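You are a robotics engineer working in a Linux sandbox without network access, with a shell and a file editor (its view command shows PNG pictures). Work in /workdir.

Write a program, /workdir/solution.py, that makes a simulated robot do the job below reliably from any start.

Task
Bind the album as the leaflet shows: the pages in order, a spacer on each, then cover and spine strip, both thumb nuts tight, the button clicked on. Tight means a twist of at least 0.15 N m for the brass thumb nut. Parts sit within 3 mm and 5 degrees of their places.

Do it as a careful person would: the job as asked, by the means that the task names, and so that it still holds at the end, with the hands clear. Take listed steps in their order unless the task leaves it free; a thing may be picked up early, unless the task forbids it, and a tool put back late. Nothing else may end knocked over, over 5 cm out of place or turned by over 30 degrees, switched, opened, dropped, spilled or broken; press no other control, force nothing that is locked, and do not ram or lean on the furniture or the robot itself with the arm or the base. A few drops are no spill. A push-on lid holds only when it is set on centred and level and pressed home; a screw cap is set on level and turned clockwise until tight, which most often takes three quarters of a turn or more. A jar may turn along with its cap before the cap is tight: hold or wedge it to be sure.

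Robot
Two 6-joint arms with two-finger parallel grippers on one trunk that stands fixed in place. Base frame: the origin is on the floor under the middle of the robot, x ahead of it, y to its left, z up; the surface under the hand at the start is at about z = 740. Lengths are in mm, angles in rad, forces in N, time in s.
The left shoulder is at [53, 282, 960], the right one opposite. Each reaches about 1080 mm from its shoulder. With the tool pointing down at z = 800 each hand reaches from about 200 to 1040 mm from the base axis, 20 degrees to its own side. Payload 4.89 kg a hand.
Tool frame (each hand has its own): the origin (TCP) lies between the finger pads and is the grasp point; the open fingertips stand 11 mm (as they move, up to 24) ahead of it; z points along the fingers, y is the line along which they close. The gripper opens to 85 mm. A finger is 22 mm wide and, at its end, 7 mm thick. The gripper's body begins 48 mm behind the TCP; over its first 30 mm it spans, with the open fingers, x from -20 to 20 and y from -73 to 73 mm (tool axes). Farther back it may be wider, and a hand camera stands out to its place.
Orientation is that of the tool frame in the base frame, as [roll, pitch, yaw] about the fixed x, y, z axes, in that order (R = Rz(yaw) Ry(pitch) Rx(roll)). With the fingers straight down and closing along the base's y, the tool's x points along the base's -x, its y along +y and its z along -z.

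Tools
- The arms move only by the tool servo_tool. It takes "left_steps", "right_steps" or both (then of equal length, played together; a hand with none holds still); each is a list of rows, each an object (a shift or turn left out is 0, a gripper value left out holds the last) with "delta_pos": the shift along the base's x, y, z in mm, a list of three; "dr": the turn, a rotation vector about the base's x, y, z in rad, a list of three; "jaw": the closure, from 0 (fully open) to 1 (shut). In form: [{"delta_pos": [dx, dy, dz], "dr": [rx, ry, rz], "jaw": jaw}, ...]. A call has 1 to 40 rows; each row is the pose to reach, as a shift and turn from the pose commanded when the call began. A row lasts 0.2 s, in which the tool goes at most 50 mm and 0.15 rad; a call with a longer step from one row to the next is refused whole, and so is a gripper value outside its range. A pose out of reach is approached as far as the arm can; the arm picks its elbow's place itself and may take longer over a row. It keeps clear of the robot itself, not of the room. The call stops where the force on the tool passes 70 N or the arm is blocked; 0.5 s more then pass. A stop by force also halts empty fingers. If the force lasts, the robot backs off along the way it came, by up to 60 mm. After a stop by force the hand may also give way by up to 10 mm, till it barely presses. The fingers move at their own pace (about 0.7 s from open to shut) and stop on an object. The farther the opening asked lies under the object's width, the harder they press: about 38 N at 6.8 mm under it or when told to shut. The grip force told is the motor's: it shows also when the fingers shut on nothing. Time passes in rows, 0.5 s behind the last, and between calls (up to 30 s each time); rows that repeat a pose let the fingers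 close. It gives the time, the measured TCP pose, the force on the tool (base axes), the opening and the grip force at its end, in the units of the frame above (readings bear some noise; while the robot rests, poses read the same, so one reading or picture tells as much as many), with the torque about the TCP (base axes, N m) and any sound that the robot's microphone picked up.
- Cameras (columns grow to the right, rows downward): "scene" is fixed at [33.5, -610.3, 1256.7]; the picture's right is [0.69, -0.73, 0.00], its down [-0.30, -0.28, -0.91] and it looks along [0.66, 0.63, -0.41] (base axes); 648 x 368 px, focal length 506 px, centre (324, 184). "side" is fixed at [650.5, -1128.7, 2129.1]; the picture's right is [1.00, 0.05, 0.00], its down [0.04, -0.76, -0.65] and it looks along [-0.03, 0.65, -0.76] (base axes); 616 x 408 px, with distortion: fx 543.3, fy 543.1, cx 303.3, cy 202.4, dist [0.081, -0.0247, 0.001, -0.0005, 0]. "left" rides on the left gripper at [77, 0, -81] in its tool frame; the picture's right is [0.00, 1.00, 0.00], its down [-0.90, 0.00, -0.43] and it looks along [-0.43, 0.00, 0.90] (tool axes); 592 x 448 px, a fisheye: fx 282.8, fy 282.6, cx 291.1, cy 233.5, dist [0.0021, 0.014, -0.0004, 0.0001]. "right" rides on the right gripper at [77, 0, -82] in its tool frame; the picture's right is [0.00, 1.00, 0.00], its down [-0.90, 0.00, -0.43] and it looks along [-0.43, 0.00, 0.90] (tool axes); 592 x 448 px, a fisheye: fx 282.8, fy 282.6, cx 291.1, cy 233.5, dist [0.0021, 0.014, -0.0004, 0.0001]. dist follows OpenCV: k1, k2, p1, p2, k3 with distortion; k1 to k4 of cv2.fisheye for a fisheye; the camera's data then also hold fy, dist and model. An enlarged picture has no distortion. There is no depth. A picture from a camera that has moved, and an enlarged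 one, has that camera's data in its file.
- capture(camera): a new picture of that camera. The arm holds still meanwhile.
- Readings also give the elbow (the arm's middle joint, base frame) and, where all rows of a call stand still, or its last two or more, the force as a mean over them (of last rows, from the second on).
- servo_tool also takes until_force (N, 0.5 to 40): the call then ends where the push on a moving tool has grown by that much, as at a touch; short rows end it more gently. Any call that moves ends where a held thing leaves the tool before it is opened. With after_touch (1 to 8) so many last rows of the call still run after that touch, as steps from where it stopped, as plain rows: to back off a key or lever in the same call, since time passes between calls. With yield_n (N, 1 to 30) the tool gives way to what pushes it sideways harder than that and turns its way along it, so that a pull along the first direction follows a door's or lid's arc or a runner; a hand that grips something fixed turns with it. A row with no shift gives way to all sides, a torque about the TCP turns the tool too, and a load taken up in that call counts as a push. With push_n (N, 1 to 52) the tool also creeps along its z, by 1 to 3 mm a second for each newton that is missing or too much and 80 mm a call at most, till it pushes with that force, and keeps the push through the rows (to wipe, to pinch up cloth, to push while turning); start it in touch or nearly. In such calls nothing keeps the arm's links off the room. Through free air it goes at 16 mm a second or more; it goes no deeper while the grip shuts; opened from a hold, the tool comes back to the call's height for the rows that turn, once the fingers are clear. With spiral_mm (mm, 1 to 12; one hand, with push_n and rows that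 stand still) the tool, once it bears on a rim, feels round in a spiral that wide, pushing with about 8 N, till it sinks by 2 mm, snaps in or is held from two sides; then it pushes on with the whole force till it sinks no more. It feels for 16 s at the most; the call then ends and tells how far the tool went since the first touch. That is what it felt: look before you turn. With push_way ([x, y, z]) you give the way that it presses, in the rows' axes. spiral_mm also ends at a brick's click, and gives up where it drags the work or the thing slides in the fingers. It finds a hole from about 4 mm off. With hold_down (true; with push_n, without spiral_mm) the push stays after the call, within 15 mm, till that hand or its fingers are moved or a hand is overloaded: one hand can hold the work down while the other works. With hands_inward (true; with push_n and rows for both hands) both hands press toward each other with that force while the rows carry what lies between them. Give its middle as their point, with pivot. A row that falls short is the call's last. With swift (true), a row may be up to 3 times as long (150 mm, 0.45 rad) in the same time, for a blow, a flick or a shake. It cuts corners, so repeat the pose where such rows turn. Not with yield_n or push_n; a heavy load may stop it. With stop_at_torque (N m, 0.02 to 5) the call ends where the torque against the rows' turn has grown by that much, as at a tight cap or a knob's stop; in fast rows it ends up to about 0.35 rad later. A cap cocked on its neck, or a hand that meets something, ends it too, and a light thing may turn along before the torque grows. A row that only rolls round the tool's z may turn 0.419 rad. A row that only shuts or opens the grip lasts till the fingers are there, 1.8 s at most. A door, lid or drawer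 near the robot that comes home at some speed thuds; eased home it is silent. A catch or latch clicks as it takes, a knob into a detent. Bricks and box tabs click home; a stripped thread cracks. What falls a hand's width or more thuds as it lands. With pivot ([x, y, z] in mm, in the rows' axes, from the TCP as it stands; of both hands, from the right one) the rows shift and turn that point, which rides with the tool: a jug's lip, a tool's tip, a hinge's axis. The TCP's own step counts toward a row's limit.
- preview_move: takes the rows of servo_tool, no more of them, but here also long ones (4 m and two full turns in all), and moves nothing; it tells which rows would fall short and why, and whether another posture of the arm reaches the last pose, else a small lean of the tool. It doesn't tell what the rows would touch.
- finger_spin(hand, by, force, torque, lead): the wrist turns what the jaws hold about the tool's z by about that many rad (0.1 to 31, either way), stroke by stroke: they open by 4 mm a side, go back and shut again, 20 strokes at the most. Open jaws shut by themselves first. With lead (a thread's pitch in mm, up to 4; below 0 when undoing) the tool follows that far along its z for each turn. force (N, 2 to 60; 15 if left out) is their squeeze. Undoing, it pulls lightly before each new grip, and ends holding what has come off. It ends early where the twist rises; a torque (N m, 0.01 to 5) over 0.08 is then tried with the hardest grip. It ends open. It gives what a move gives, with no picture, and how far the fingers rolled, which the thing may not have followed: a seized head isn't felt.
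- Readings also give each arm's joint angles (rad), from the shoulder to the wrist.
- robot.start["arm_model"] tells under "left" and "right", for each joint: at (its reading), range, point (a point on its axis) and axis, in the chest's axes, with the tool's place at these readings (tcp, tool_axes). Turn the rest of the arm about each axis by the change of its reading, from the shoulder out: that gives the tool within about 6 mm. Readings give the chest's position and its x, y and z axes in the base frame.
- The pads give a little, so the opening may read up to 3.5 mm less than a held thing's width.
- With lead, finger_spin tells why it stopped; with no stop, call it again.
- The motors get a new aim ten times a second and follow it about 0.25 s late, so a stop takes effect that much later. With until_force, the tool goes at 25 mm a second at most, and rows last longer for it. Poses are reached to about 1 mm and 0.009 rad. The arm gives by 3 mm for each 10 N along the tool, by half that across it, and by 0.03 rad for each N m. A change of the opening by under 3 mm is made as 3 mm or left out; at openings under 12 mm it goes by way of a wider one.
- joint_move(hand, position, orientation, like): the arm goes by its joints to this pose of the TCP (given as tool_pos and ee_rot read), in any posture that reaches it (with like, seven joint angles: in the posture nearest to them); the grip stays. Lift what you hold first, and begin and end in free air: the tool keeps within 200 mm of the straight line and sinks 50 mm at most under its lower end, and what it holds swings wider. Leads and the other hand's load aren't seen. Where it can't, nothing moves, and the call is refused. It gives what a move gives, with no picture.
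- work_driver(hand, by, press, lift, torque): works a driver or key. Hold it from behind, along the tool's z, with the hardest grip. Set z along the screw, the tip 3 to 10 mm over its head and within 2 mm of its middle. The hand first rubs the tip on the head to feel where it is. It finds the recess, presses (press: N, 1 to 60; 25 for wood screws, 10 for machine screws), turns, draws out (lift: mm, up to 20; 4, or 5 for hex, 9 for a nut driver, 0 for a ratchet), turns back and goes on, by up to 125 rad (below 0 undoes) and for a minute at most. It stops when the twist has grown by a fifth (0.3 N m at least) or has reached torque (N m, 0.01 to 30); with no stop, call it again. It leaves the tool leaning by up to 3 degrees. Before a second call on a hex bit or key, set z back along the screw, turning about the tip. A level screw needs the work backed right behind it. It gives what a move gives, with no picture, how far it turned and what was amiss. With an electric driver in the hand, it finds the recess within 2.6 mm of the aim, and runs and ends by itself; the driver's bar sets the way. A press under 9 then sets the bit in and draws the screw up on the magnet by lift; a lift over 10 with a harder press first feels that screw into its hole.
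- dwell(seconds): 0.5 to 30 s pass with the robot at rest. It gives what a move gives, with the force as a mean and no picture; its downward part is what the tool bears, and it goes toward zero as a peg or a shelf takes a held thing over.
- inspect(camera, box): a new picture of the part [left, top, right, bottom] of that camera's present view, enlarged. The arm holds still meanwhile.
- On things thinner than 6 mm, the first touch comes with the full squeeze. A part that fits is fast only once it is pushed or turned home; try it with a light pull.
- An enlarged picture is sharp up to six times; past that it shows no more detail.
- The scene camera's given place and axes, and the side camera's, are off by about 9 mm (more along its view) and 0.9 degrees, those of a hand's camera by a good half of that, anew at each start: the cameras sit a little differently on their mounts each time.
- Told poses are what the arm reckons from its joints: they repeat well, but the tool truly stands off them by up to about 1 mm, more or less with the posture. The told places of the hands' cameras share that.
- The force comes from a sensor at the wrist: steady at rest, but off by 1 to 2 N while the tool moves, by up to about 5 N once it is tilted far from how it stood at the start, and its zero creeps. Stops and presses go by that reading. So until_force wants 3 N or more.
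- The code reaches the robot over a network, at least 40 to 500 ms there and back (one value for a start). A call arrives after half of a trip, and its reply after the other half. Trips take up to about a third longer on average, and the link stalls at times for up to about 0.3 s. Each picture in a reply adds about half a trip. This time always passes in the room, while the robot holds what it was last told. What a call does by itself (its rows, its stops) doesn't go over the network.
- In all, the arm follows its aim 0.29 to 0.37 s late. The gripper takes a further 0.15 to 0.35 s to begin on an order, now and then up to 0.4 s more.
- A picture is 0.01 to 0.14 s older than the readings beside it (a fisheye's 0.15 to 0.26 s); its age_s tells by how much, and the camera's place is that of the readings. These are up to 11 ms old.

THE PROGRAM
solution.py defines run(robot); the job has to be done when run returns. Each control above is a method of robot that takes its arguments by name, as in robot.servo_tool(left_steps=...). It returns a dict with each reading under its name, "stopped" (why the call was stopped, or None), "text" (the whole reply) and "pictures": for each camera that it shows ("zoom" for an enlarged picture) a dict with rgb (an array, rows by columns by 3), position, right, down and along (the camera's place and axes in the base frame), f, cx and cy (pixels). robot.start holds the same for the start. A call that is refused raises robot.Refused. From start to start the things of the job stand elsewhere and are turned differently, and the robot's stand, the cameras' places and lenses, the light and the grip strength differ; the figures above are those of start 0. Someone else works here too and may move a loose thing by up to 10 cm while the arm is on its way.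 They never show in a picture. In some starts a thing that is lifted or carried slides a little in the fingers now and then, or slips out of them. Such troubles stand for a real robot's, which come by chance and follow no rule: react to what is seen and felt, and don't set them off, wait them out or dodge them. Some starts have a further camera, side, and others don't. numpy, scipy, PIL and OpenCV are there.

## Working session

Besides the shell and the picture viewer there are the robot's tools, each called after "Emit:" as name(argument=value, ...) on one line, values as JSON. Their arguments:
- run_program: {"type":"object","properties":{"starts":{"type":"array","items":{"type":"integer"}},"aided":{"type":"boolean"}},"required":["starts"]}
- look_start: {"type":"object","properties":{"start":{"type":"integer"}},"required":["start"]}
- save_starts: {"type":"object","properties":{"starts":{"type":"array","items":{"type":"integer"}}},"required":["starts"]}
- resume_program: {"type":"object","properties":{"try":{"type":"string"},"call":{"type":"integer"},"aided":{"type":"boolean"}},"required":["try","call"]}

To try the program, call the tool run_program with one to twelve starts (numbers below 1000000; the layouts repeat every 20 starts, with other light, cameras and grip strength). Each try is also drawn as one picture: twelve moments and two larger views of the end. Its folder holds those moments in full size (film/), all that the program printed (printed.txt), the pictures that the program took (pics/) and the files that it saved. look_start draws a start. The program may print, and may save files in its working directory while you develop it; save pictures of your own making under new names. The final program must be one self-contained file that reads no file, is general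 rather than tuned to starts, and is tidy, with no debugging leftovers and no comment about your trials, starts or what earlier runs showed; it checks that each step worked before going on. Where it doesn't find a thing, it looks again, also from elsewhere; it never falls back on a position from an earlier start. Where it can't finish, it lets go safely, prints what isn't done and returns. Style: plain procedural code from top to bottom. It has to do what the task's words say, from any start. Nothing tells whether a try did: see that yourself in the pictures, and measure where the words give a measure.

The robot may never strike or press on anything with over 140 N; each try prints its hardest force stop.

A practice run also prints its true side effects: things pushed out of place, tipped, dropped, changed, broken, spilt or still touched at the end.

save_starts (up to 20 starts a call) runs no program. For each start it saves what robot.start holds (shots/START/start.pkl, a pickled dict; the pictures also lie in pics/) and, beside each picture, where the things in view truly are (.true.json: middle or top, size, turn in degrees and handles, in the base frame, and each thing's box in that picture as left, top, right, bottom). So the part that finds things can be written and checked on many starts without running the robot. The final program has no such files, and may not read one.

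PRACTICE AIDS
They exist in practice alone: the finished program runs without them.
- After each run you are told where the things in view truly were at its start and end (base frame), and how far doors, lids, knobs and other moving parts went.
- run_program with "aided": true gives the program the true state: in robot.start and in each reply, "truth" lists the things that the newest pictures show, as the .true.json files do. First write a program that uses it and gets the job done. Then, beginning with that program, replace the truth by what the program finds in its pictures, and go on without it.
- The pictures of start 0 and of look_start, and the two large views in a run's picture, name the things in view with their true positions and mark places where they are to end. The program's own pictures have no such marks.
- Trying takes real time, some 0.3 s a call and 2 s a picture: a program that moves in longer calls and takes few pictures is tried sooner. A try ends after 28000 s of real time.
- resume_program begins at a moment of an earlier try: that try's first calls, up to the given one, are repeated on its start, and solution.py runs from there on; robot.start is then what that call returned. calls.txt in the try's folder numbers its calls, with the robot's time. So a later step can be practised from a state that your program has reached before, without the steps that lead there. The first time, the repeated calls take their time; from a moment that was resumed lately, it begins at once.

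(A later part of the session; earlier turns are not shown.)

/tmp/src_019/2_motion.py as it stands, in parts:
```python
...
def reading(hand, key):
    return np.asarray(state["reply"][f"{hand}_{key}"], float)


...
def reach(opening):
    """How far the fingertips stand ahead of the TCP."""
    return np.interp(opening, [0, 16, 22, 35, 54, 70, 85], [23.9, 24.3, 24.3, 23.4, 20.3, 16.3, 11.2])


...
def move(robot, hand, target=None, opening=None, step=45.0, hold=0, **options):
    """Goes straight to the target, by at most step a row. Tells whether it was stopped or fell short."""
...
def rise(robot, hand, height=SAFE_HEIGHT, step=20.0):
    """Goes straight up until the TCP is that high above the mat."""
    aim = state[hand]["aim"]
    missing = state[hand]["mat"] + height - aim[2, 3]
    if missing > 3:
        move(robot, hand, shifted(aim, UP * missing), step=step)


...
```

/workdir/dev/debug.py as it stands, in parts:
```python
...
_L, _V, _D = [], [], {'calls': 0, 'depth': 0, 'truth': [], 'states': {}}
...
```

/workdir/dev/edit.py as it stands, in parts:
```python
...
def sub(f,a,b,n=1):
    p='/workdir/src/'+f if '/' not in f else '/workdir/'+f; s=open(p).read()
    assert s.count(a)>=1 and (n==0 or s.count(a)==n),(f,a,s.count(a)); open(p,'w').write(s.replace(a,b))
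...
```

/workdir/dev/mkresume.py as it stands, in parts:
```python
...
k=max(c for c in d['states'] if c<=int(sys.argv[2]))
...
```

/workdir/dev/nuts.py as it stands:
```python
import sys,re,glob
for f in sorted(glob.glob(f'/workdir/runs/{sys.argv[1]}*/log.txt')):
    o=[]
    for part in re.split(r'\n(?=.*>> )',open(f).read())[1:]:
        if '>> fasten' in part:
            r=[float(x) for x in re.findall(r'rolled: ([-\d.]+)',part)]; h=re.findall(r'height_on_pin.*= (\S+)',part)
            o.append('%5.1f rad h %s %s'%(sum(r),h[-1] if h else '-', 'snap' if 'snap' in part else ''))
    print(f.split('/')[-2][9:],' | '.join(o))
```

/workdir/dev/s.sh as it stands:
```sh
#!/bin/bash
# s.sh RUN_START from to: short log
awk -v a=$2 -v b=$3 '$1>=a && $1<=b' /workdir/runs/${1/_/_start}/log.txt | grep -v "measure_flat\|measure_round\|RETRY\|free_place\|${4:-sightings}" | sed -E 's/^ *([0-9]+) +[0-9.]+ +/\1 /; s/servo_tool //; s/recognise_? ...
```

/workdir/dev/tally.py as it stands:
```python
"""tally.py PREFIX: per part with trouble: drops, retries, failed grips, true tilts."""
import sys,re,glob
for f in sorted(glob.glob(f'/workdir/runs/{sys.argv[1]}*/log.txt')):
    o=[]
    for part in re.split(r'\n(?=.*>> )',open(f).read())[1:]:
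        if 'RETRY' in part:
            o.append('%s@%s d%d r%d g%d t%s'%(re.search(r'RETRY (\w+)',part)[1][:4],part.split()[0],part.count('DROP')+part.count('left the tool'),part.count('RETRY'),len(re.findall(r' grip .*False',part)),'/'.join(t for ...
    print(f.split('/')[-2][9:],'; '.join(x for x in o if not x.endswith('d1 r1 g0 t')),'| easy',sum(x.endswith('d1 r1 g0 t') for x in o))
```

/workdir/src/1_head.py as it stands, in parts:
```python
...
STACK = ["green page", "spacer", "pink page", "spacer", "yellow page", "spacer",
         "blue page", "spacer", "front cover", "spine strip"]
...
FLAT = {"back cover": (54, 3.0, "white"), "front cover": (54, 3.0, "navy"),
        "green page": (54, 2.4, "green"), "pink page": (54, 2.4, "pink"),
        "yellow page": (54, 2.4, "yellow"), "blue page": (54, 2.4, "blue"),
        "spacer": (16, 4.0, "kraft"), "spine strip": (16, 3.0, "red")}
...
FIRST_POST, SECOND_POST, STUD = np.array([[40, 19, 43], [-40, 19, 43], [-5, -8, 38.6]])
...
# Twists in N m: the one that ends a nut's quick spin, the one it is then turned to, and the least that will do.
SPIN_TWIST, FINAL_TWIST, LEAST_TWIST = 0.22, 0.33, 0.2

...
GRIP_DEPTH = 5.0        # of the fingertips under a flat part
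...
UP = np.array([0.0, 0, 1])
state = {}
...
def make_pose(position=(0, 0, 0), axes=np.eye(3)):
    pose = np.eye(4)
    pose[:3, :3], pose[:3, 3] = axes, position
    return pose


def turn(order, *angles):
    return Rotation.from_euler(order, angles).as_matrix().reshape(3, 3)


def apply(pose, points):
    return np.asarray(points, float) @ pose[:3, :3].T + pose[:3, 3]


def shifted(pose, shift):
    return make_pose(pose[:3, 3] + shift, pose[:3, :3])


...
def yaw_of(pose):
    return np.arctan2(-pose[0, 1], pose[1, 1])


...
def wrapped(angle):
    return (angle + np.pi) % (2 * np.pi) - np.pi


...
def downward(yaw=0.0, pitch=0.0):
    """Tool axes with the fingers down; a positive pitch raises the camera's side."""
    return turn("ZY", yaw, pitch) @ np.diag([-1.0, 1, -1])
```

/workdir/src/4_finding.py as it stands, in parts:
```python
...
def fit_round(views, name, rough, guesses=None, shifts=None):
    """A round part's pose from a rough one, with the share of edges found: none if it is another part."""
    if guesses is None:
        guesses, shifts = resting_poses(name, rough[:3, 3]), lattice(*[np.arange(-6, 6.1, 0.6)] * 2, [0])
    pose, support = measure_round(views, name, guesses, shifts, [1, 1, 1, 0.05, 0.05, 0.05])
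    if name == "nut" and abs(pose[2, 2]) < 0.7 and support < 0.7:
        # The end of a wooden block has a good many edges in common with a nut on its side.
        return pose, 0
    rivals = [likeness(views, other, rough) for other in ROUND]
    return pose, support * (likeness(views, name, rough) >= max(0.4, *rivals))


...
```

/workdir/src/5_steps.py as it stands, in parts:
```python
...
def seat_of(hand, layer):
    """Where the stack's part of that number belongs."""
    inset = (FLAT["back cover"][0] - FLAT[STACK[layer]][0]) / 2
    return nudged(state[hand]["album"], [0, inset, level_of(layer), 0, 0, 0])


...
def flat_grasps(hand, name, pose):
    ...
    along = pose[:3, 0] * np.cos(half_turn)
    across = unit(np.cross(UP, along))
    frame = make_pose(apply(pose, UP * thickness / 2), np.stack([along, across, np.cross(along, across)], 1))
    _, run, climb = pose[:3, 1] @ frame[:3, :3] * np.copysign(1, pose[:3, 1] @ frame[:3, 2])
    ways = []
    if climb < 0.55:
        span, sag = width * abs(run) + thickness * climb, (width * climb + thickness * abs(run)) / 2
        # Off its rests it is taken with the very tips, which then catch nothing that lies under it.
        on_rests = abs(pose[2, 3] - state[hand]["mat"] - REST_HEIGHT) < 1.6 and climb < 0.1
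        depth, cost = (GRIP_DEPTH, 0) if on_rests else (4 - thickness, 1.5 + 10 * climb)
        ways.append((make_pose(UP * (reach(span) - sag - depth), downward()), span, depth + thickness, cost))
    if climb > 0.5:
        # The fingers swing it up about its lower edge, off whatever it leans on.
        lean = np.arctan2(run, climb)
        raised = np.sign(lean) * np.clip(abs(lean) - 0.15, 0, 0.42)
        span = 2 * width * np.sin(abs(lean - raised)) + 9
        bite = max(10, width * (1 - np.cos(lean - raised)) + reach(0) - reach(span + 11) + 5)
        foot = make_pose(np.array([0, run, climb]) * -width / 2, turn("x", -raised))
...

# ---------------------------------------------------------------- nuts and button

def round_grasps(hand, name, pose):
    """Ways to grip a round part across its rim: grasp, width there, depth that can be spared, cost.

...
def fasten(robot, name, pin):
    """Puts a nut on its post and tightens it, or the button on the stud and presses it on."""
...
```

```bash
cd /workdir; python3 dev/tally.py 030; for r in runs/030*; do echo -n "${r##*start}: "; grep -h "turn_tight" $r/log.txt | awk '{printf "%s %s  ", $4, $6}'; grep -h "twists" $r/log.txt | sed 's/\[.*//' | awk '{printf "n%d ", NF-3}'; echo; done; grep -h twists runs/030_start{34,53,56,58}/log.txt | cut -c14-; n=$(grep ">> fasten" runs/030_start57/log.txt | tail -1 | awk '{print $1}'); awk -v a=$n '$1>=a' runs/030_start57/log.txt | grep -v "best_way" | head -32 | cut -c1-170
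```

```text
34 butt@509 d0 r1 g1 t | easy 0
42 spac@229 d0 r1 g0 t | easy 0
50  | easy 0
51  | easy 0
52  | easy 0
53 fron@254 d0 r1 g0 t5; butt@452 d0 r1 g1 t | easy 0
54 spac@226 d0 r1 g1 t | easy 0
55  | easy 0
56 spac@238 d0 r1 g1 t | easy 0
57  | easy 1
58 fron@278 d0 r1 g0 t5 | easy 0
59  | easy 0
34: left 0.31  right 0.26  n60 n60 
42: left 0.33  right 0.28  n46 n60 
50: right 0.34  right 0.34  n45 n37 
51: right 0.34  left 0.35  n59 n52 
52: right 0.29  left 0.31  n60 n60 
53: left 0.36  right 0.34  n12 n23 
54: left 0.33  right 0.34  n24 n54 
55: right 0.32  right 0.32  n60 n60 
56: left 0.33  right 0.31  n54 n60 
57: left 0.32  n60 
58: right 0.34  right 0.33  n35 n57 
59: left 0.33  left 0.35  n60 n55 
  twists 21 19 24 20 18 20 24 25 23 29 23 24 24 25 23 25 22 22 22 20 20 18 17 17 16 15 13 9 4 2 -3 4 15 23 29 30 33 29 35 29 33 26 25 27 24 22 25 22 20 19 17 16 13 11 5 5 1 -3 10 22 [593.8, -11.3, 822.0]
  twists 18 17 15 17 17 19 20 19 22 21 21 21 18 20 22 19 17 17 17 16 18 13 14 9 10 7 3 1 -5 2 15 22 22 23 24 25 25 28 25 25 23 24 23 22 22 19 21 20 19 19 14 12 7 6 1 -1 -4 -4 -1 6 [513.0, -10.0, 822.9]
  twists 14 11 8 4 2 -1 5 15 28 37 37 38 [642.9, -10.8, 823.2]
  twists 27 26 27 26 23 21 18 14 14 11 7 4 1 -2 7 18 28 31 35 35 36 40 44 [562.6, -9.9, 823.6]
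  twists 5 4 -1 -3 -9 2 9 13 18 16 19 20 20 23 20 22 24 22 24 25 29 24 29 25 29 26 29 30 25 27 31 24 24 24 23 22 18 19 16 15 13 10 5 4 0 -3 -11 2 13 21 27 32 35 32 [692.5, 38.4, 822.7]
  twists 13 12 14 10 11 6 4 3 -3 2 12 12 18 19 20 20 18 22 23 33 25 26 27 25 28 30 29 30 28 34 36 27 31 31 31 29 28 28 24 24 24 24 23 22 18 16 14 11 7 3 -2 -7 3 16 22 29 38 34 29 38 [612.7, 39.4, 822.1]
  twists 17 18 21 20 25 25 24 23 24 20 19 19 22 18 12 11 7 4 -2 10 21 28 27 28 28 30 28 29 31 33 32 31 36 37 36 [592.3, -11.5, 821.2]
  twists 21 19 17 15 14 11 8 4 -1 8 21 23 23 27 28 29 28 28 31 19 30 32 34 32 32 35 34 38 37 35 34 38 33 34 34 33 32 29 32 29 27 25 24 23 20 16 13 9 6 -2 4 15 25 34 38 40 43 [513.1, -9.7, 822.4]
 408  838.2 >> fasten  nut [-40.  19.  43.]
 412  843.0  sightings v112 nut 1.53@772,-44,748 0.77@780,159,748 0.69@734,157,748 0.68@782,135,748 0.67@736,137,748
 412  843.0  sightings v113 nut 1.56@771,-38,748 0.88@659,-62,748 0.79@777,-92,748 0.77@545,-62,748 0.63@753,-374,748
 414  847.0  measure_round (v114) second post = (<[602.99 -29.58 760.82] [-0. -0. -0.2]>,1.00)
 416  850.0   measure_round (v115) nut = (<[771.28 -40.97 748.31] [-0.1 0. 0. ]>,0.98)
 416  850.0  recognise (v115) nut [771.8 -38.6 748.9] = (<[771.28 -40.97 748.31] [-0.1 0. 0. ]>,0.98)
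 416  850.0      truth nut [771.0, -41.0] 749.0 yaw 122.0 tilt 0
 422  863.0  grip right nut <[771.28 -40.97 748.31] [-0.1 0. 0. ]> <[771.28 -40.95 775.04] [180. 0. 180.]> 23.00 34.00 4 = True
 423  863.0     * servo_tool right {} [771.3, -40.8, 840.0] F [-0.5, -1.7, 0.8] w 12.0 0.0 ['stopped in row 4 (right hand): the held thing left the tool; the commanded po
 423  864.5  set_on right nut = None
 425  867.9  !! RETRY nut [771.3 -40.8 840. ]
 430  874.6  sightings v117 nut 1.39@771,-44,748 0.77@781,157,748 0.67@783,135,748 0.66@733,157,748 0.65@755,283,748
 430  874.6  sightings v118 nut 1.86@772,-49,748 1.19@780,-91,748 0.76@660,-61,748 0.74@546,-61,748 0.60@780,-233,748
 432  879.0  measure_round (v119) second post = (<[603.07 -29.29 760.82] [-0. -0. -0.2]>,1.00)
 434  881.9   measure_round (v120) nut = (<[771.08 -41.29 760.18] [ 0.8 86.2 -72.8]>,0.43)
 434  881.9   measure_round (v120) nut = (<[768.68 -41.12 772.35] [ 1.9 88.1 -72.9]>,0.42)
 434  881.9   measure_round (v120) nut = (<[773. -41.58 751.17] [ 1.1 84.4 -61.4]>,0.39)
 434  881.9  recognise (v120) nut [772.6 -49.8 748.9] = (None,0)
 436  884.7  recognise (v121) nut [780.6 -91.8 748.9] = (None,0)
 438  886.9   measure_round (v122) nut = (<[771.21 -41.12 760.32] [ 0.6 87.2 -72.2]>,0.39)
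 438  886.9   measure_round (v122) nut = (<[768.45 -41.1 772.15] [ 1.4 88.7 -73.9]>,0.39)
 438  886.9   measure_round (v122) nut = (<[768.56 -57.92 751.1 ] [ 0.7 87.9 71.2]>,0.39)
 438  886.9  recognise (v122) nut [772.6 -49.8 748.9] = (None,0)
 440  889.8  sightings v123 nut 1.40@771,-47,748 0.80@779,-91,748 0.62@607,180,748 0.62@783,130,748 0.62@783,-229,748
 442  892.5   measure_round (v124) nut = (<[768.66 -42.75 760.2 ] [ 0.7 85.9 -60.8]>,0.33)
 442  892.5   measure_round (v124) nut = (<[760.95 -56.52 772.28] [ 0.5 88.8 71.6]>,0.40)
 442  892.5   measure_round (v124) nut = (<[773.94 -41.63 751.16] [ 0.1 85.9 -72.7]>,0.40)
 442  892.5  recognise (v124) nut [771.2 -48. 748.9] = (None,0)
 447  900.3  sightings v125 nut 1.46@770,-43,748 0.70@780,158,748 0.70@546,-1,748 0.67@736,154,748 0.66@754,282,748
 447  900.3  sightings v126 nut 1.85@772,-49,748 0.89@780,-91,748 0.86@546,-61,748 0.69@660,-61,748 0.60@652,-165,748
 449  904.9   measure_round (v127) nut = (<[529.92 -52.47 760.2 ] [-0. 86.5 -0. ]>,0.55)
 449  904.9   measure_round (v127) nut = (<[538.85 -50.8 771.87] [ -0.9 88.2 -94. ]>,0.35)
```

```bash
cd /workdir; cat > /tmp/e.py <<'EOF'
exec(open('/workdir/dev/edit.py').read())
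sub('4_finding.py','''in common with a nut on its side.
        return pose, 0
''','''in common with a nut on its side.
        support *= 0.75
''')
sub('1_head.py','0.22, 0.33, 0.2','0.22, 0.3, 0.2')
EOF
python3 /tmp/e.py; for a in "030_54 226 250" "030_56 238 262" "030_34 509 535" "030_53 452 478" "020_40 366 390" "020_46 299 325"; do echo "-- $a"; W=150 dev/s.sh $a "best_way\|sightings\|recognise\|>>" | head -5; done; W=150 dev/s.sh 030_53 254 330 "best_way\|sightings\|recognise\|measure_held"; python3 dev/nuts.py 030_start53; grep "measure_flat.*strip" runs/030_start53/log.txt | tail -1
```

```text
-- 030_54 226 250
234 truth spacer [711.0, -233.0] 759.0 yaw -90.0 tilt 0
240 grip right spacer <[710.3 -232.8 760.7] [0. 0. 0.]> <[710.3 -232.8 785.0] [180. 0. -180.]> 16.0 27.0 4.0 = False
247 truth spacer [711.0, -233.0] 759.0 yaw -90.0 tilt 0
-- 030_56 238 262
246 truth spacer [811.0, -183.0] 759.0 yaw -90.0 tilt 0
252 grip right spacer <[810.2 -183.1 760.5] [0. 0. -0.]> <[810.2 -183.1 784.8] [-180. 0. 180.]> 16.0 27.0 4.0 = False
259 truth spacer [811.0, -185.0] 759.0 yaw -90.0 tilt 0
-- 030_34 509 535
518 truth button [749.0, 93.0] 749.0 yaw 94.0 tilt 0
521 grip left button <[748.4 93.3 747.8] [0.2 0.8 0.]> <[748.5 93.3 774.6] [180. 0. 180.]> 21.0 32.0 4 = False
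528 truth button [671.0, 97.0] 749.0 yaw 98.0 tilt 0
534 grip left button <[670.1 97.3 747.8] [-0. 0.8 0.]> <[670.1 97.3 774.6] [-180. 0. -165.]> 21.0 32.0 4 = True
-- 030_53 452 478
461 truth button [776.0, 23.0] 749.0 yaw 45.0 tilt 0
464 grip left button <[775.4 22.8 748.4] [-0. 1. 0.]> <[775.5 22.8 775.2] [180. 0. 180.]> 21.0 32.0 4 = False
471 truth button [716.0, 12.0] 749.0 yaw 45.0 tilt 0
477 grip left button <[715.4 11.2 748.4] [-0.1 1.1 0.]> <[715.6 11.2 775.2] [180. 0. 180.]> 21.0 32.0 4 = True
-- 020_40 366 390
375 truth button [799.0, 51.0] 749.0 yaw 36.0 tilt 0
382 grip left button <[798.7 51.5 748.3] [0.1 0.8 0.]> <[798.8 51.5 775.1] [180. 0. 180.]> 21.0 32.0 4 = False
389 truth button [799.0, 51.0] 749.0 yaw 36.0 tilt 0
-- 020_46 299 325
306 truth nut [716.0, -186.0] 749.0 yaw 120.0 tilt 0
309 grip right nut <[715.9 -185.7 748.4] [0.1 -0. 0.]> <[715.9 -185.7 775.1] [180. 0. 180.]> 23.0 34.0 4 = False
317 truth nut [706.0, -99.0] 749.0 yaw 117.0 tilt 0
323 grip right nut <[706.2 -98.9 748.6] [-0.2 0.5 -0.]> <[706.3 -98.9 775.3] [180. 0. 180.]> 23.0 34.0 4 = True
254 >> stack_part 8
261 truth front cover [628.0, -155.0] 759.0 yaw -90.0 tilt 0
267 grip right front cover <[628.3 -154.5 759.1] [0. 0. 0.2]> <[628.3 -154.5 774.4] [-180. 0. -179.8]> 54.0 65.0 8.0 = True
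273 * right {'uf': 4} [604.4, -29.7, 820.5] F [1.8, -0.5, 2.0] w 50.0 18.5 ['row 5 ']
276 * right {'uf': 4} [603.5, -29.0, 820.2] F [0.7, -0.8, 0.4] w 50.0 17.9 ['row 5 ']
279 * right {'uf': 4} [602.1, -29.3, 820.3] F [1.3, 0.0, 1.2] w 50.0 17.6 ['row 4 ']
282 * right {'uf': 4} [603.9, -29.2, 820.1] F [0.3, 0.1, 0.5] w 50.0 17.9 ['row 4 ']
285 * right {'uf': 4} [604.0, -28.7, 819.7] F [0.9, 0.4, 0.0] w 50.0 18.5 ['row 4 ']
288 * right {'uf': 4} [604.4, -29.4, 820.0] F [0.6, 0.4, 0.6] w 50.0 18.3 ['row 4 ']
291 * right {'uf': 4} [602.4, -30.3, 820.6] F [1.0, 0.3, 1.7] w 50.0 17.9 ['row 4 ']
296 thread right 8 = True
305 truth front cover [604.0, -30.0] 789.0 yaw -90.0 tilt 5
311 grip right front cover <[604.6 -29.3 791.5] [4.4 -0. 0.]> <[604.6 -29.5 808.7] [-180. 0. -180.]> 54.0 65.0 4.0 = True
315 * right {'uf': 4} [603.6, -30.0, 813.9] F [0.7, 0.5, 0.6] w 50.4 17.2 ['row 6 ']
317 thread right 8 = True
320 >> stack_part 9
327 truth spine strip [628.0, -230.0] 759.0 yaw -90.0 tilt 0
53  34.6 rad h -0.33  |  34.6 rad h -0.07  |   0.0 rad h -0.38 snap
 344  477.0  measure_flat (v113) spine strip = (<[604.04 -11.07 793.26] [ 0.1 0.3 -0.1]>,0.89)
```

```bash
cd /workdir; awk '$1>=376 && $1<=383' runs/020_start40/log.txt | cut -c1-200; cat > /tmp/e.py <<'EOF'
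exec(open('/workdir/dev/edit.py').read())
sub('5_steps.py','''REST_HEIGHT) < 1.6 and climb < 0.1
        depth, cost = (GRIP_DEPTH, 0) if on_rests else (4 - thickness, 1.5 + 10 * climb)''','''REST_HEIGHT) < 0.7 * thickness and climb < 0.1
        depth, cost = (GRIP_DEPTH, 0) if on_rests else (max(4 - thickness, 1), 1.5 + 10 * climb)''')
sub('5_steps.py','''

# ---------------------------------------------------------------- nuts and button
''','''

def rub_strip_down(robot, hand):
    """Rubs the strip to and fro under the shut fingertips, so that its holes slip over the posts' shoulders."""
    seat = seat_of(hand, len(STACK) - 1)
    touch = make_pose(apply(seat, UP * (FLAT["spine strip"][1] + reach(0))), downward(wrapped(2 * yaw_of(seat)) / 2))
    move(robot, hand, shifted(touch, UP * 30), 0, hold=5)
    if move(robot, hand, shifted(touch, UP * -5), step=3, until_force=4):
        ends = [2 * turn("z", yaw_of(seat) + way)[:, 0] for way in np.radians([0, 180, 0, 90, 270, 90, 180, 0, 180])]
        for stroke in np.diff(ends, axis=0, prepend=0, append=0):
            move_by(robot, hand, stroke, np.zeros(3), step=1.2, push_n=4)
    rise(robot, hand)
    state["album seen by"] = None


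# ---------------------------------------------------------------- nuts and button
''')
EOF
python3 /tmp/e.py; n=$(grep ">> fasten" runs/030_start53/log.txt | head -1 | awk '{print $1}'); echo $n; python3 dev/mkresume.py 030_start53 $n > /tmp/res.py; cat >> /tmp/res.py <<'EOF'
_mb = move_by
def move_by(robot, hand, *a, **k):
    r = _mb(robot, hand, *a, **k)
    if k.get('push_n') == 4 or _D['calls'] < 3:
        T = robot.capture(camera=hand)['truth']
        print(reading(hand, 'tool_pos'), reading(hand, 'wrist_force'), [[int(c) for c in t['centre']] for w in ('strip', 'back cover', 'board') for t in T if w in t['name']])
    return r
def job(robot):
    rub_strip_down(robot, 'right')
    fasten(robot, 'nut', FIRST_POST); fasten(robot, 'nut', SECOND_POST)
EOF
dev/build.sh dev/debug.py /tmp/res.py
```

```text
 382 1002.0  grip left button <[798.73 51.57 748.37] [0.1 0.8 0. ]> <[798.83 51.56 775.17] [180. 0. 180.]> 21.00 32.00 4 = False
 383 1003.8  !! RETRY button [799.1  51.2 783. ]
344
1558 solution.py
```

Emit:
resume_program(try="030_start53", call=344, aided=true)

```text
start 53: the program ran to its end; ended at 979 s after 166 calls; force stops 0; side effects: none; picture: runs/031_start53/film.png
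truly, at the start (base frame, mm): green album page middle [733.0, 295.0, 762.0], turned -90.0 degrees; kraft spacer middle [733.0, -280.0, 761.0], turned -90.0 degrees; pink album page middle [628.0, 95.0, 762.0], turned -90.0 degrees; kraft spacer middle [733.0, -327.0, 761.0], turned -90.0 degrees; yellow album page middle [761.0, 145.0, 762.0], turned -90.0 degrees; kraft spacer middle [733.0, -374.0, 761.0], turned -90.0 degrees; blue album page middle [628.0, 195.0, 762.0], turned -90.0 degrees; kraft spacer middle [761.0, -233.0, 761.0], turned -90.0 degrees; album front cover middle [628.0, -155.0, 764.0], turned -90.0 degrees; red spine strip middle [628.0, -230.0, 760.0], turned -90.0 degrees; brass thumb nut middle [809.0, -161.0, 755.0], turned 45.0 degrees; brass thumb nut middle [731.0, -27.0, 755.0], turned -99.0 degrees; ivory cover button middle [776.0, 23.0, 755.0], turned 45.0 degrees; album back cover middle [603.0, -30.0, 783.0], turned -90.0 degrees; album project board middle [673.0, -30.0, 752.0], turned -90.0 degrees
truly, at the end (base frame, mm): green album page middle [603.0, -30.0, 767.0], turned -90.0 degrees; kraft spacer middle [603.0, -11.0, 775.0], turned -91.0 degrees; pink album page middle [603.0, -30.0, 774.0], turned -90.0 degrees; kraft spacer middle [603.0, -11.0, 781.0], turned -91.0 degrees; yellow album page middle [603.0, -30.0, 780.0], turned -91.0 degrees; kraft spacer middle [603.0, -11.0, 768.0], turned -91.0 degrees; blue album page middle [603.0, -30.0, 786.0], turned -90.0 degrees; kraft spacer middle [603.0, -11.0, 788.0], turned -90.0 degrees; album front cover middle [603.0, -30.0, 795.0], turned -90.0 degrees; red spine strip middle [603.0, -11.0, 794.0], turned -90.0 degrees; brass thumb nut middle [564.0,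 -10.0, 802.0], turned -48.0 degrees; brass thumb nut middle [644.0, -11.0, 802.0], turned 168.0 degrees; ivory cover button middle [776.0, 23.0, 755.0], turned 45.0 degrees; album back cover middle [603.0, -30.0, 783.0], turned -91.0 degrees; album project board middle [673.0, -30.0, 752.0], turned -90.0 degrees; album leaflet middle [947.0, -46.0, 873.0], turned -90.0 degrees
[604.  -11.3 849.5] [ 0.6 -0.3  0.4] [[604, -11, 794], [603, -31, 783], [673, -30, 752]]
[605.4 -11.1 819. ] [-0.6  0.4  3.1] [[604, -11, 794], [603, -31, 783], [673, -30, 752]]
[602.9 -11.4 819.1] [ 2.1 -0.5  4.7] [[603, -12, 794], [603, -31, 783], [673, -30, 752]]
[605.  -11.1 819. ] [-1.2  0.5  3.2] [[604, -11, 794], [604, -31, 783], [673, -30, 752]]
[604.4 -10.3 818.9] [ 2.6 -2.   4.5] [[604, -11, 794], [604, -30, 783], [673, -30, 752]]
[604.  -12.2 819. ] [-0.5  1.8  5.3] [[604, -12, 794], [604, -31, 783], [673, -30, 752]]
[604.1 -10.1 819. ] [ 0.5 -1.4  4.4] [[604, -11, 794], [604, -30, 783], [673, -30, 752]]
[602.4 -11.  819. ] [1.9 1.5 3.1] [[604, -11, 794], [604, -31, 783], [673, -30, 752]]
[605.3 -10.8 819. ] [-1.7  0.2  4.4] [[604, -11, 794], [604, -31, 783], [673, -30, 752]]
[602.3 -11.4 819.1] [2.5 0.3 2.9] [[604, -11, 794], [604, -31, 783], [673, -30, 752]]
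[603.2 -11.2 819.1] [-1.1 -1.1  3.6] [[604, -11, 794], [604, -31, 783], [673, -30, 752]]
 166  978.6 END real 1092 s, cpu 8 s ; retries: 1
```

```bash
cd /workdir; cat dev/build.sh; wc -l src/*; cat src/1_head.py src/2_motion.py
```

```text
#!/bin/bash
# build.sh [extra files...]: the program plus development add-ons
cd /workdir; cat src/*.py "$@" > solution.py; python3 -m py_compile solution.py && python3 -m pyflakes solution.py 2>/dev/null; rm -rf __pycache__; wc -l solution.py
  121 src/1_head.py
   83 src/2_motion.py
  374 src/3_vision.py
  317 src/4_finding.py
  570 src/5_steps.py
 1465 total
"""Binds the album: pages and spacers onto the posts, cover, spine strip, two thumb nuts, button.

Lengths are in mm. A pose is a 4 x 4 matrix. A part's frame has its origin under the part's
middle, z up, and, on the flat parts, x along the length and y toward the spine.
"""
import re

import cv2
import numpy as np
from scipy.optimize import least_squares
from scipy.spatial.transform import Rotation

# The leaflet's steps 2 to 11.
STACK = ["green page", "spacer", "pink page", "spacer", "yellow page", "spacer",
         "blue page", "spacer", "front cover", "spine strip"]

# Flat parts: width, thickness, colour.
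FLAT = {"back cover": (54, 3.0, "white"), "front cover": (54, 3.0, "navy"),
        "green page": (54, 2.4, "green"), "pink page": (54, 2.4, "pink"),
        "yellow page": (54, 2.4, "yellow"), "blue page": (54, 2.4, "blue"),
        "spacer": (16, 4.0, "kraft"), "spine strip": (16, 3.0, "red")}
LENGTH, HOLE_X, HOLE_INSET, HOLE_RADIUS = 120, 40, 8, 3.1
PHOTO_MIDDLE, PHOTO_WIDTH, PHOTO_HEIGHT = (0, -8), 30, 4.0

# Round parts: cylinders as (radius, bottom, top), heights at which the bore opens, colour.
ROUND = {"nut": ([(5.5, 0, 4), (11.5, 4, 13)], [0, 13], "brass"),
         "button": ([(9.25, 0, 9.4), (10.5, 9.4, 12.2)], [0], "white")}
ROUND_HEIGHT, BORE_RADIUS = 13.0, 2.7

# The tips of the posts and of the front cover's stud, in the back cover's frame, and the ones
# that the album is measured by as the nuts cover them.
FIRST_POST, SECOND_POST, STUD = np.array([[40, 19, 43], [-40, 19, 43], [-5, -8, 38.6]])
PINS = {"posts": [FIRST_POST, SECOND_POST], "second post": [SECOND_POST], "stud": [STUD]}
# How far under its pin's tip the underside of a round part is when that is home.
HOME_DEPTH = {"nut": 8.4, "button": 7.0}
THREAD_PITCH = 0.8
# Twists in N m: the one that ends a nut's quick spin, the one it is then turned to, and the least that will do.
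SPIN_TWIST, FINAL_TWIST, LEAST_TWIST = 0.22, 0.3, 0.2

# Colours: ranges of hue (degrees), saturation, and brightness relative to the mat.
COLOURS = {"mat": ((132, 180), (0.22, 1), (0, 1.9)), "green": ((75, 118), (0.25, 1), (0.7, 9)),
           "pink": ((-55, 2), (0.07, 0.42), (1.2, 9)), "red": ((-12, 12), (0.5, 1), (0.4, 9)),
           "yellow": ((44, 62), (0.35, 1), (1, 9)), "kraft": ((26, 43), (0.35, 1), (0.8, 9)),
           "blue": ((185, 222), (0.22, 1), (1.5, 9)), "navy": ((210, 240), (0.25, 1), (0.2, 1.7)),
           "brass": ((32, 68), (0.3, 1), (0.5, 9)), "white": ((-180, 360), (-1, 0.27), (1.3, 9))}

MAT_HEIGHT = 749.0      # first guess, until a hand has felt the mat
MAT_BLUE = 0.81         # the mat's blue over its green under neutral light
REST_HEIGHT = 10.0      # the flat parts wait this far above the mat
JIG_HEIGHT = 12.0       # and the back cover this far
SAFE_HEIGHT = 100.0     # with the TCP this far above the mat, the fingers pass over everything
CARRY_HEIGHT = 66.0     # of the fingertips above the mat, with a part between them
GRIP_DEPTH = 5.0        # of the fingertips under a flat part
OPEN, SQUEEZE, HARD_SQUEEZE = 85.0, 8.0, 10.5
LEAN_BACK, LEAN_OVER = -0.42, 1.05      # how far the hand can pitch with its fingertips at the mat
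CLEAR = 0.8             # the share of its edges that is found of a part in plain view
TRIES = 14
SIDE = {"left": 1, "right": -1}
UP = np.array([0.0, 0, 1])

state = {}


class Unfinished(Exception):
    """The job cannot be taken any further."""


# ---------------------------------------------------------------- poses

def make_pose(position=(0, 0, 0), axes=np.eye(3)):
    pose = np.eye(4)
    pose[:3, :3], pose[:3, 3] = axes, position
    return pose


def turn(order, *angles):
    return Rotation.from_euler(order, angles).as_matrix().reshape(3, 3)


def apply(pose, points):
    return np.asarray(points, float) @ pose[:3, :3].T + pose[:3, 3]


def shifted(pose, shift):
    return make_pose(pose[:3, 3] + shift, pose[:3, :3])


def nudged(pose, step):
    """The pose after a shift (step[:3]) and a turn (step[3:]) in its own axes."""
    return pose @ make_pose(step[:3], Rotation.from_rotvec(step[3:]).as_matrix())


def yaw_of(pose):
    return np.arctan2(-pose[0, 1], pose[1, 1])


def heading_of(pose):
    """The way along a flat part's length, however steep it stands."""
    return np.arctan2(pose[1, 0], pose[0, 0])


def tilt_of(pose):
    return np.arccos(np.clip(pose[2, 2], -1, 1))


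def wrapped(angle):
    return (angle + np.pi) % (2 * np.pi) - np.pi


def unit(vectors):
    return vectors / np.maximum(np.linalg.norm(vectors, axis=-1, keepdims=True), 1e-9)


def lattice(xs, ys, zs):
    return np.stack(np.meshgrid(xs, ys, zs, indexing="ij"), -1).reshape(-1, 3).astype(float)


def downward(yaw=0.0, pitch=0.0):
    """Tool axes with the fingers down; a positive pitch raises the camera's side."""
    return turn("ZY", yaw, pitch) @ np.diag([-1.0, 1, -1])


# ---------------------------------------------------------------- moving

def reading(hand, key):
    return np.asarray(state["reply"][f"{hand}_{key}"], float)


def tool_pose(hand):
    return make_pose(reading(hand, "tool_pos"), turn("xyz", *reading(hand, "ee_rot")))


def reach(opening):
    """How far the fingertips stand ahead of the TCP."""
    return np.interp(opening, [0, 16, 22, 35, 54, 70, 85], [23.9, 24.3, 24.3, 23.4, 20.3, 16.3, 11.2])


def move_by(robot, hand, shift, spin, opening=None, step=45.0, hold=0, **options):
    aim = state[hand]["aim"]
    target = make_pose(aim[:3, 3] + shift, Rotation.from_rotvec(spin).as_matrix() @ aim[:3, :3])
    count = int(np.clip(np.ceil(max(np.linalg.norm(shift) / step, np.linalg.norm(spin) / 0.14)), 1, 40 - hold))
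    jaw = {} if opening is None else {"jaw": float(np.clip(1 - opening / OPEN, 0, 1))}
    rows = [{"delta_pos": (shift * share).tolist(), "dr": (spin * share).tolist(), **jaw}
            for share in np.minimum(np.arange(1, count + hold + 1) / count, 1)]
    state["reply"] = reply = robot.servo_tool(**{hand + "_steps": rows}, **options)
    for sound in re.findall(r"\b(snap|click|pop)\b", " ".join(re.findall(r"heard:.*", reply["text"]))):
        state["clicked"] = sound != "pop"

    # Rows count from the commanded pose, so that is what is kept track of.
    stopped, reached = bool(reply["stopped"]) or "out of reach" in reply["text"], tool_pose(hand)
    astray = Rotation.from_matrix(reached[:3, :3] @ target[:3, :3].T).magnitude() > 0.025
    share = 1.0 if stopped or "push_n" in options else 0.3
    state[hand]["aim"] = reached if astray else shifted(target, share * (reached - target)[:3, 3])
    return stopped


def move(robot, hand, target=None, opening=None, step=45.0, hold=0, **options):
    """Goes straight to the target, by at most step a row. Tells whether it was stopped or fell short."""
    aim = state[hand]["aim"]
    target = aim if target is None else target
    if abs(yaw_of(target) - yaw_of(aim)) > 3 and abs(wrapped(yaw_of(target) - yaw_of(aim))) > 0.2:
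        # The wrist can't turn through the back, so it goes by way of the front.
        unwind(robot, hand)
        aim = state[hand]["aim"]
    spin = Rotation.from_matrix(target[:3, :3] @ aim[:3, :3].T).as_rotvec()
    return move_by(robot, hand, (target - aim)[:3, 3], spin, opening, step, hold, **options)


def set_jaws(robot, hand, opening):
    move(robot, hand, opening=opening, hold=3)


def rise(robot, hand, height=SAFE_HEIGHT, step=20.0):
    """Goes straight up until the TCP is that high above the mat."""
    aim = state[hand]["aim"]
    missing = state[hand]["mat"] + height - aim[2, 3]
    if missing > 3:
        move(robot, hand, shifted(aim, UP * missing), step=step)


def unwind(robot, hand):
    """Turns the hand about the vertical until the wrist is in the middle of its range."""
    move_by(robot, hand, np.zeros(3), UP * -SIDE[hand] * reading(hand, "joint angles")[-1])


def station(hand):
    """Where the hand is out of the other's way and overlooks its half of the mat."""
    return make_pose(state["mat middle"] + [30, 260 * SIDE[hand], 240], downward())


def park(robot, hand):
    if np.linalg.norm((state[hand]["aim"] - station(hand))[:3, 3]) > 5:
        rise(robot, hand)
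        move(robot, hand, station(hand), OPEN, hold=2)


def look_from(robot, hand, place, yaw=0.0, points=None):
    """Takes the empty hand to that place, with the other one out of the way, and photographs."""
    park(robot, "left" if hand == "right" else "right")
    rise(robot, hand)
    if move(robot, hand, make_pose(place, downward(yaw)), OPEN, hold=2):
        raise Unfinished(f"the {hand} hand met something on its way")
    return photograph(robot, hand, points)
```

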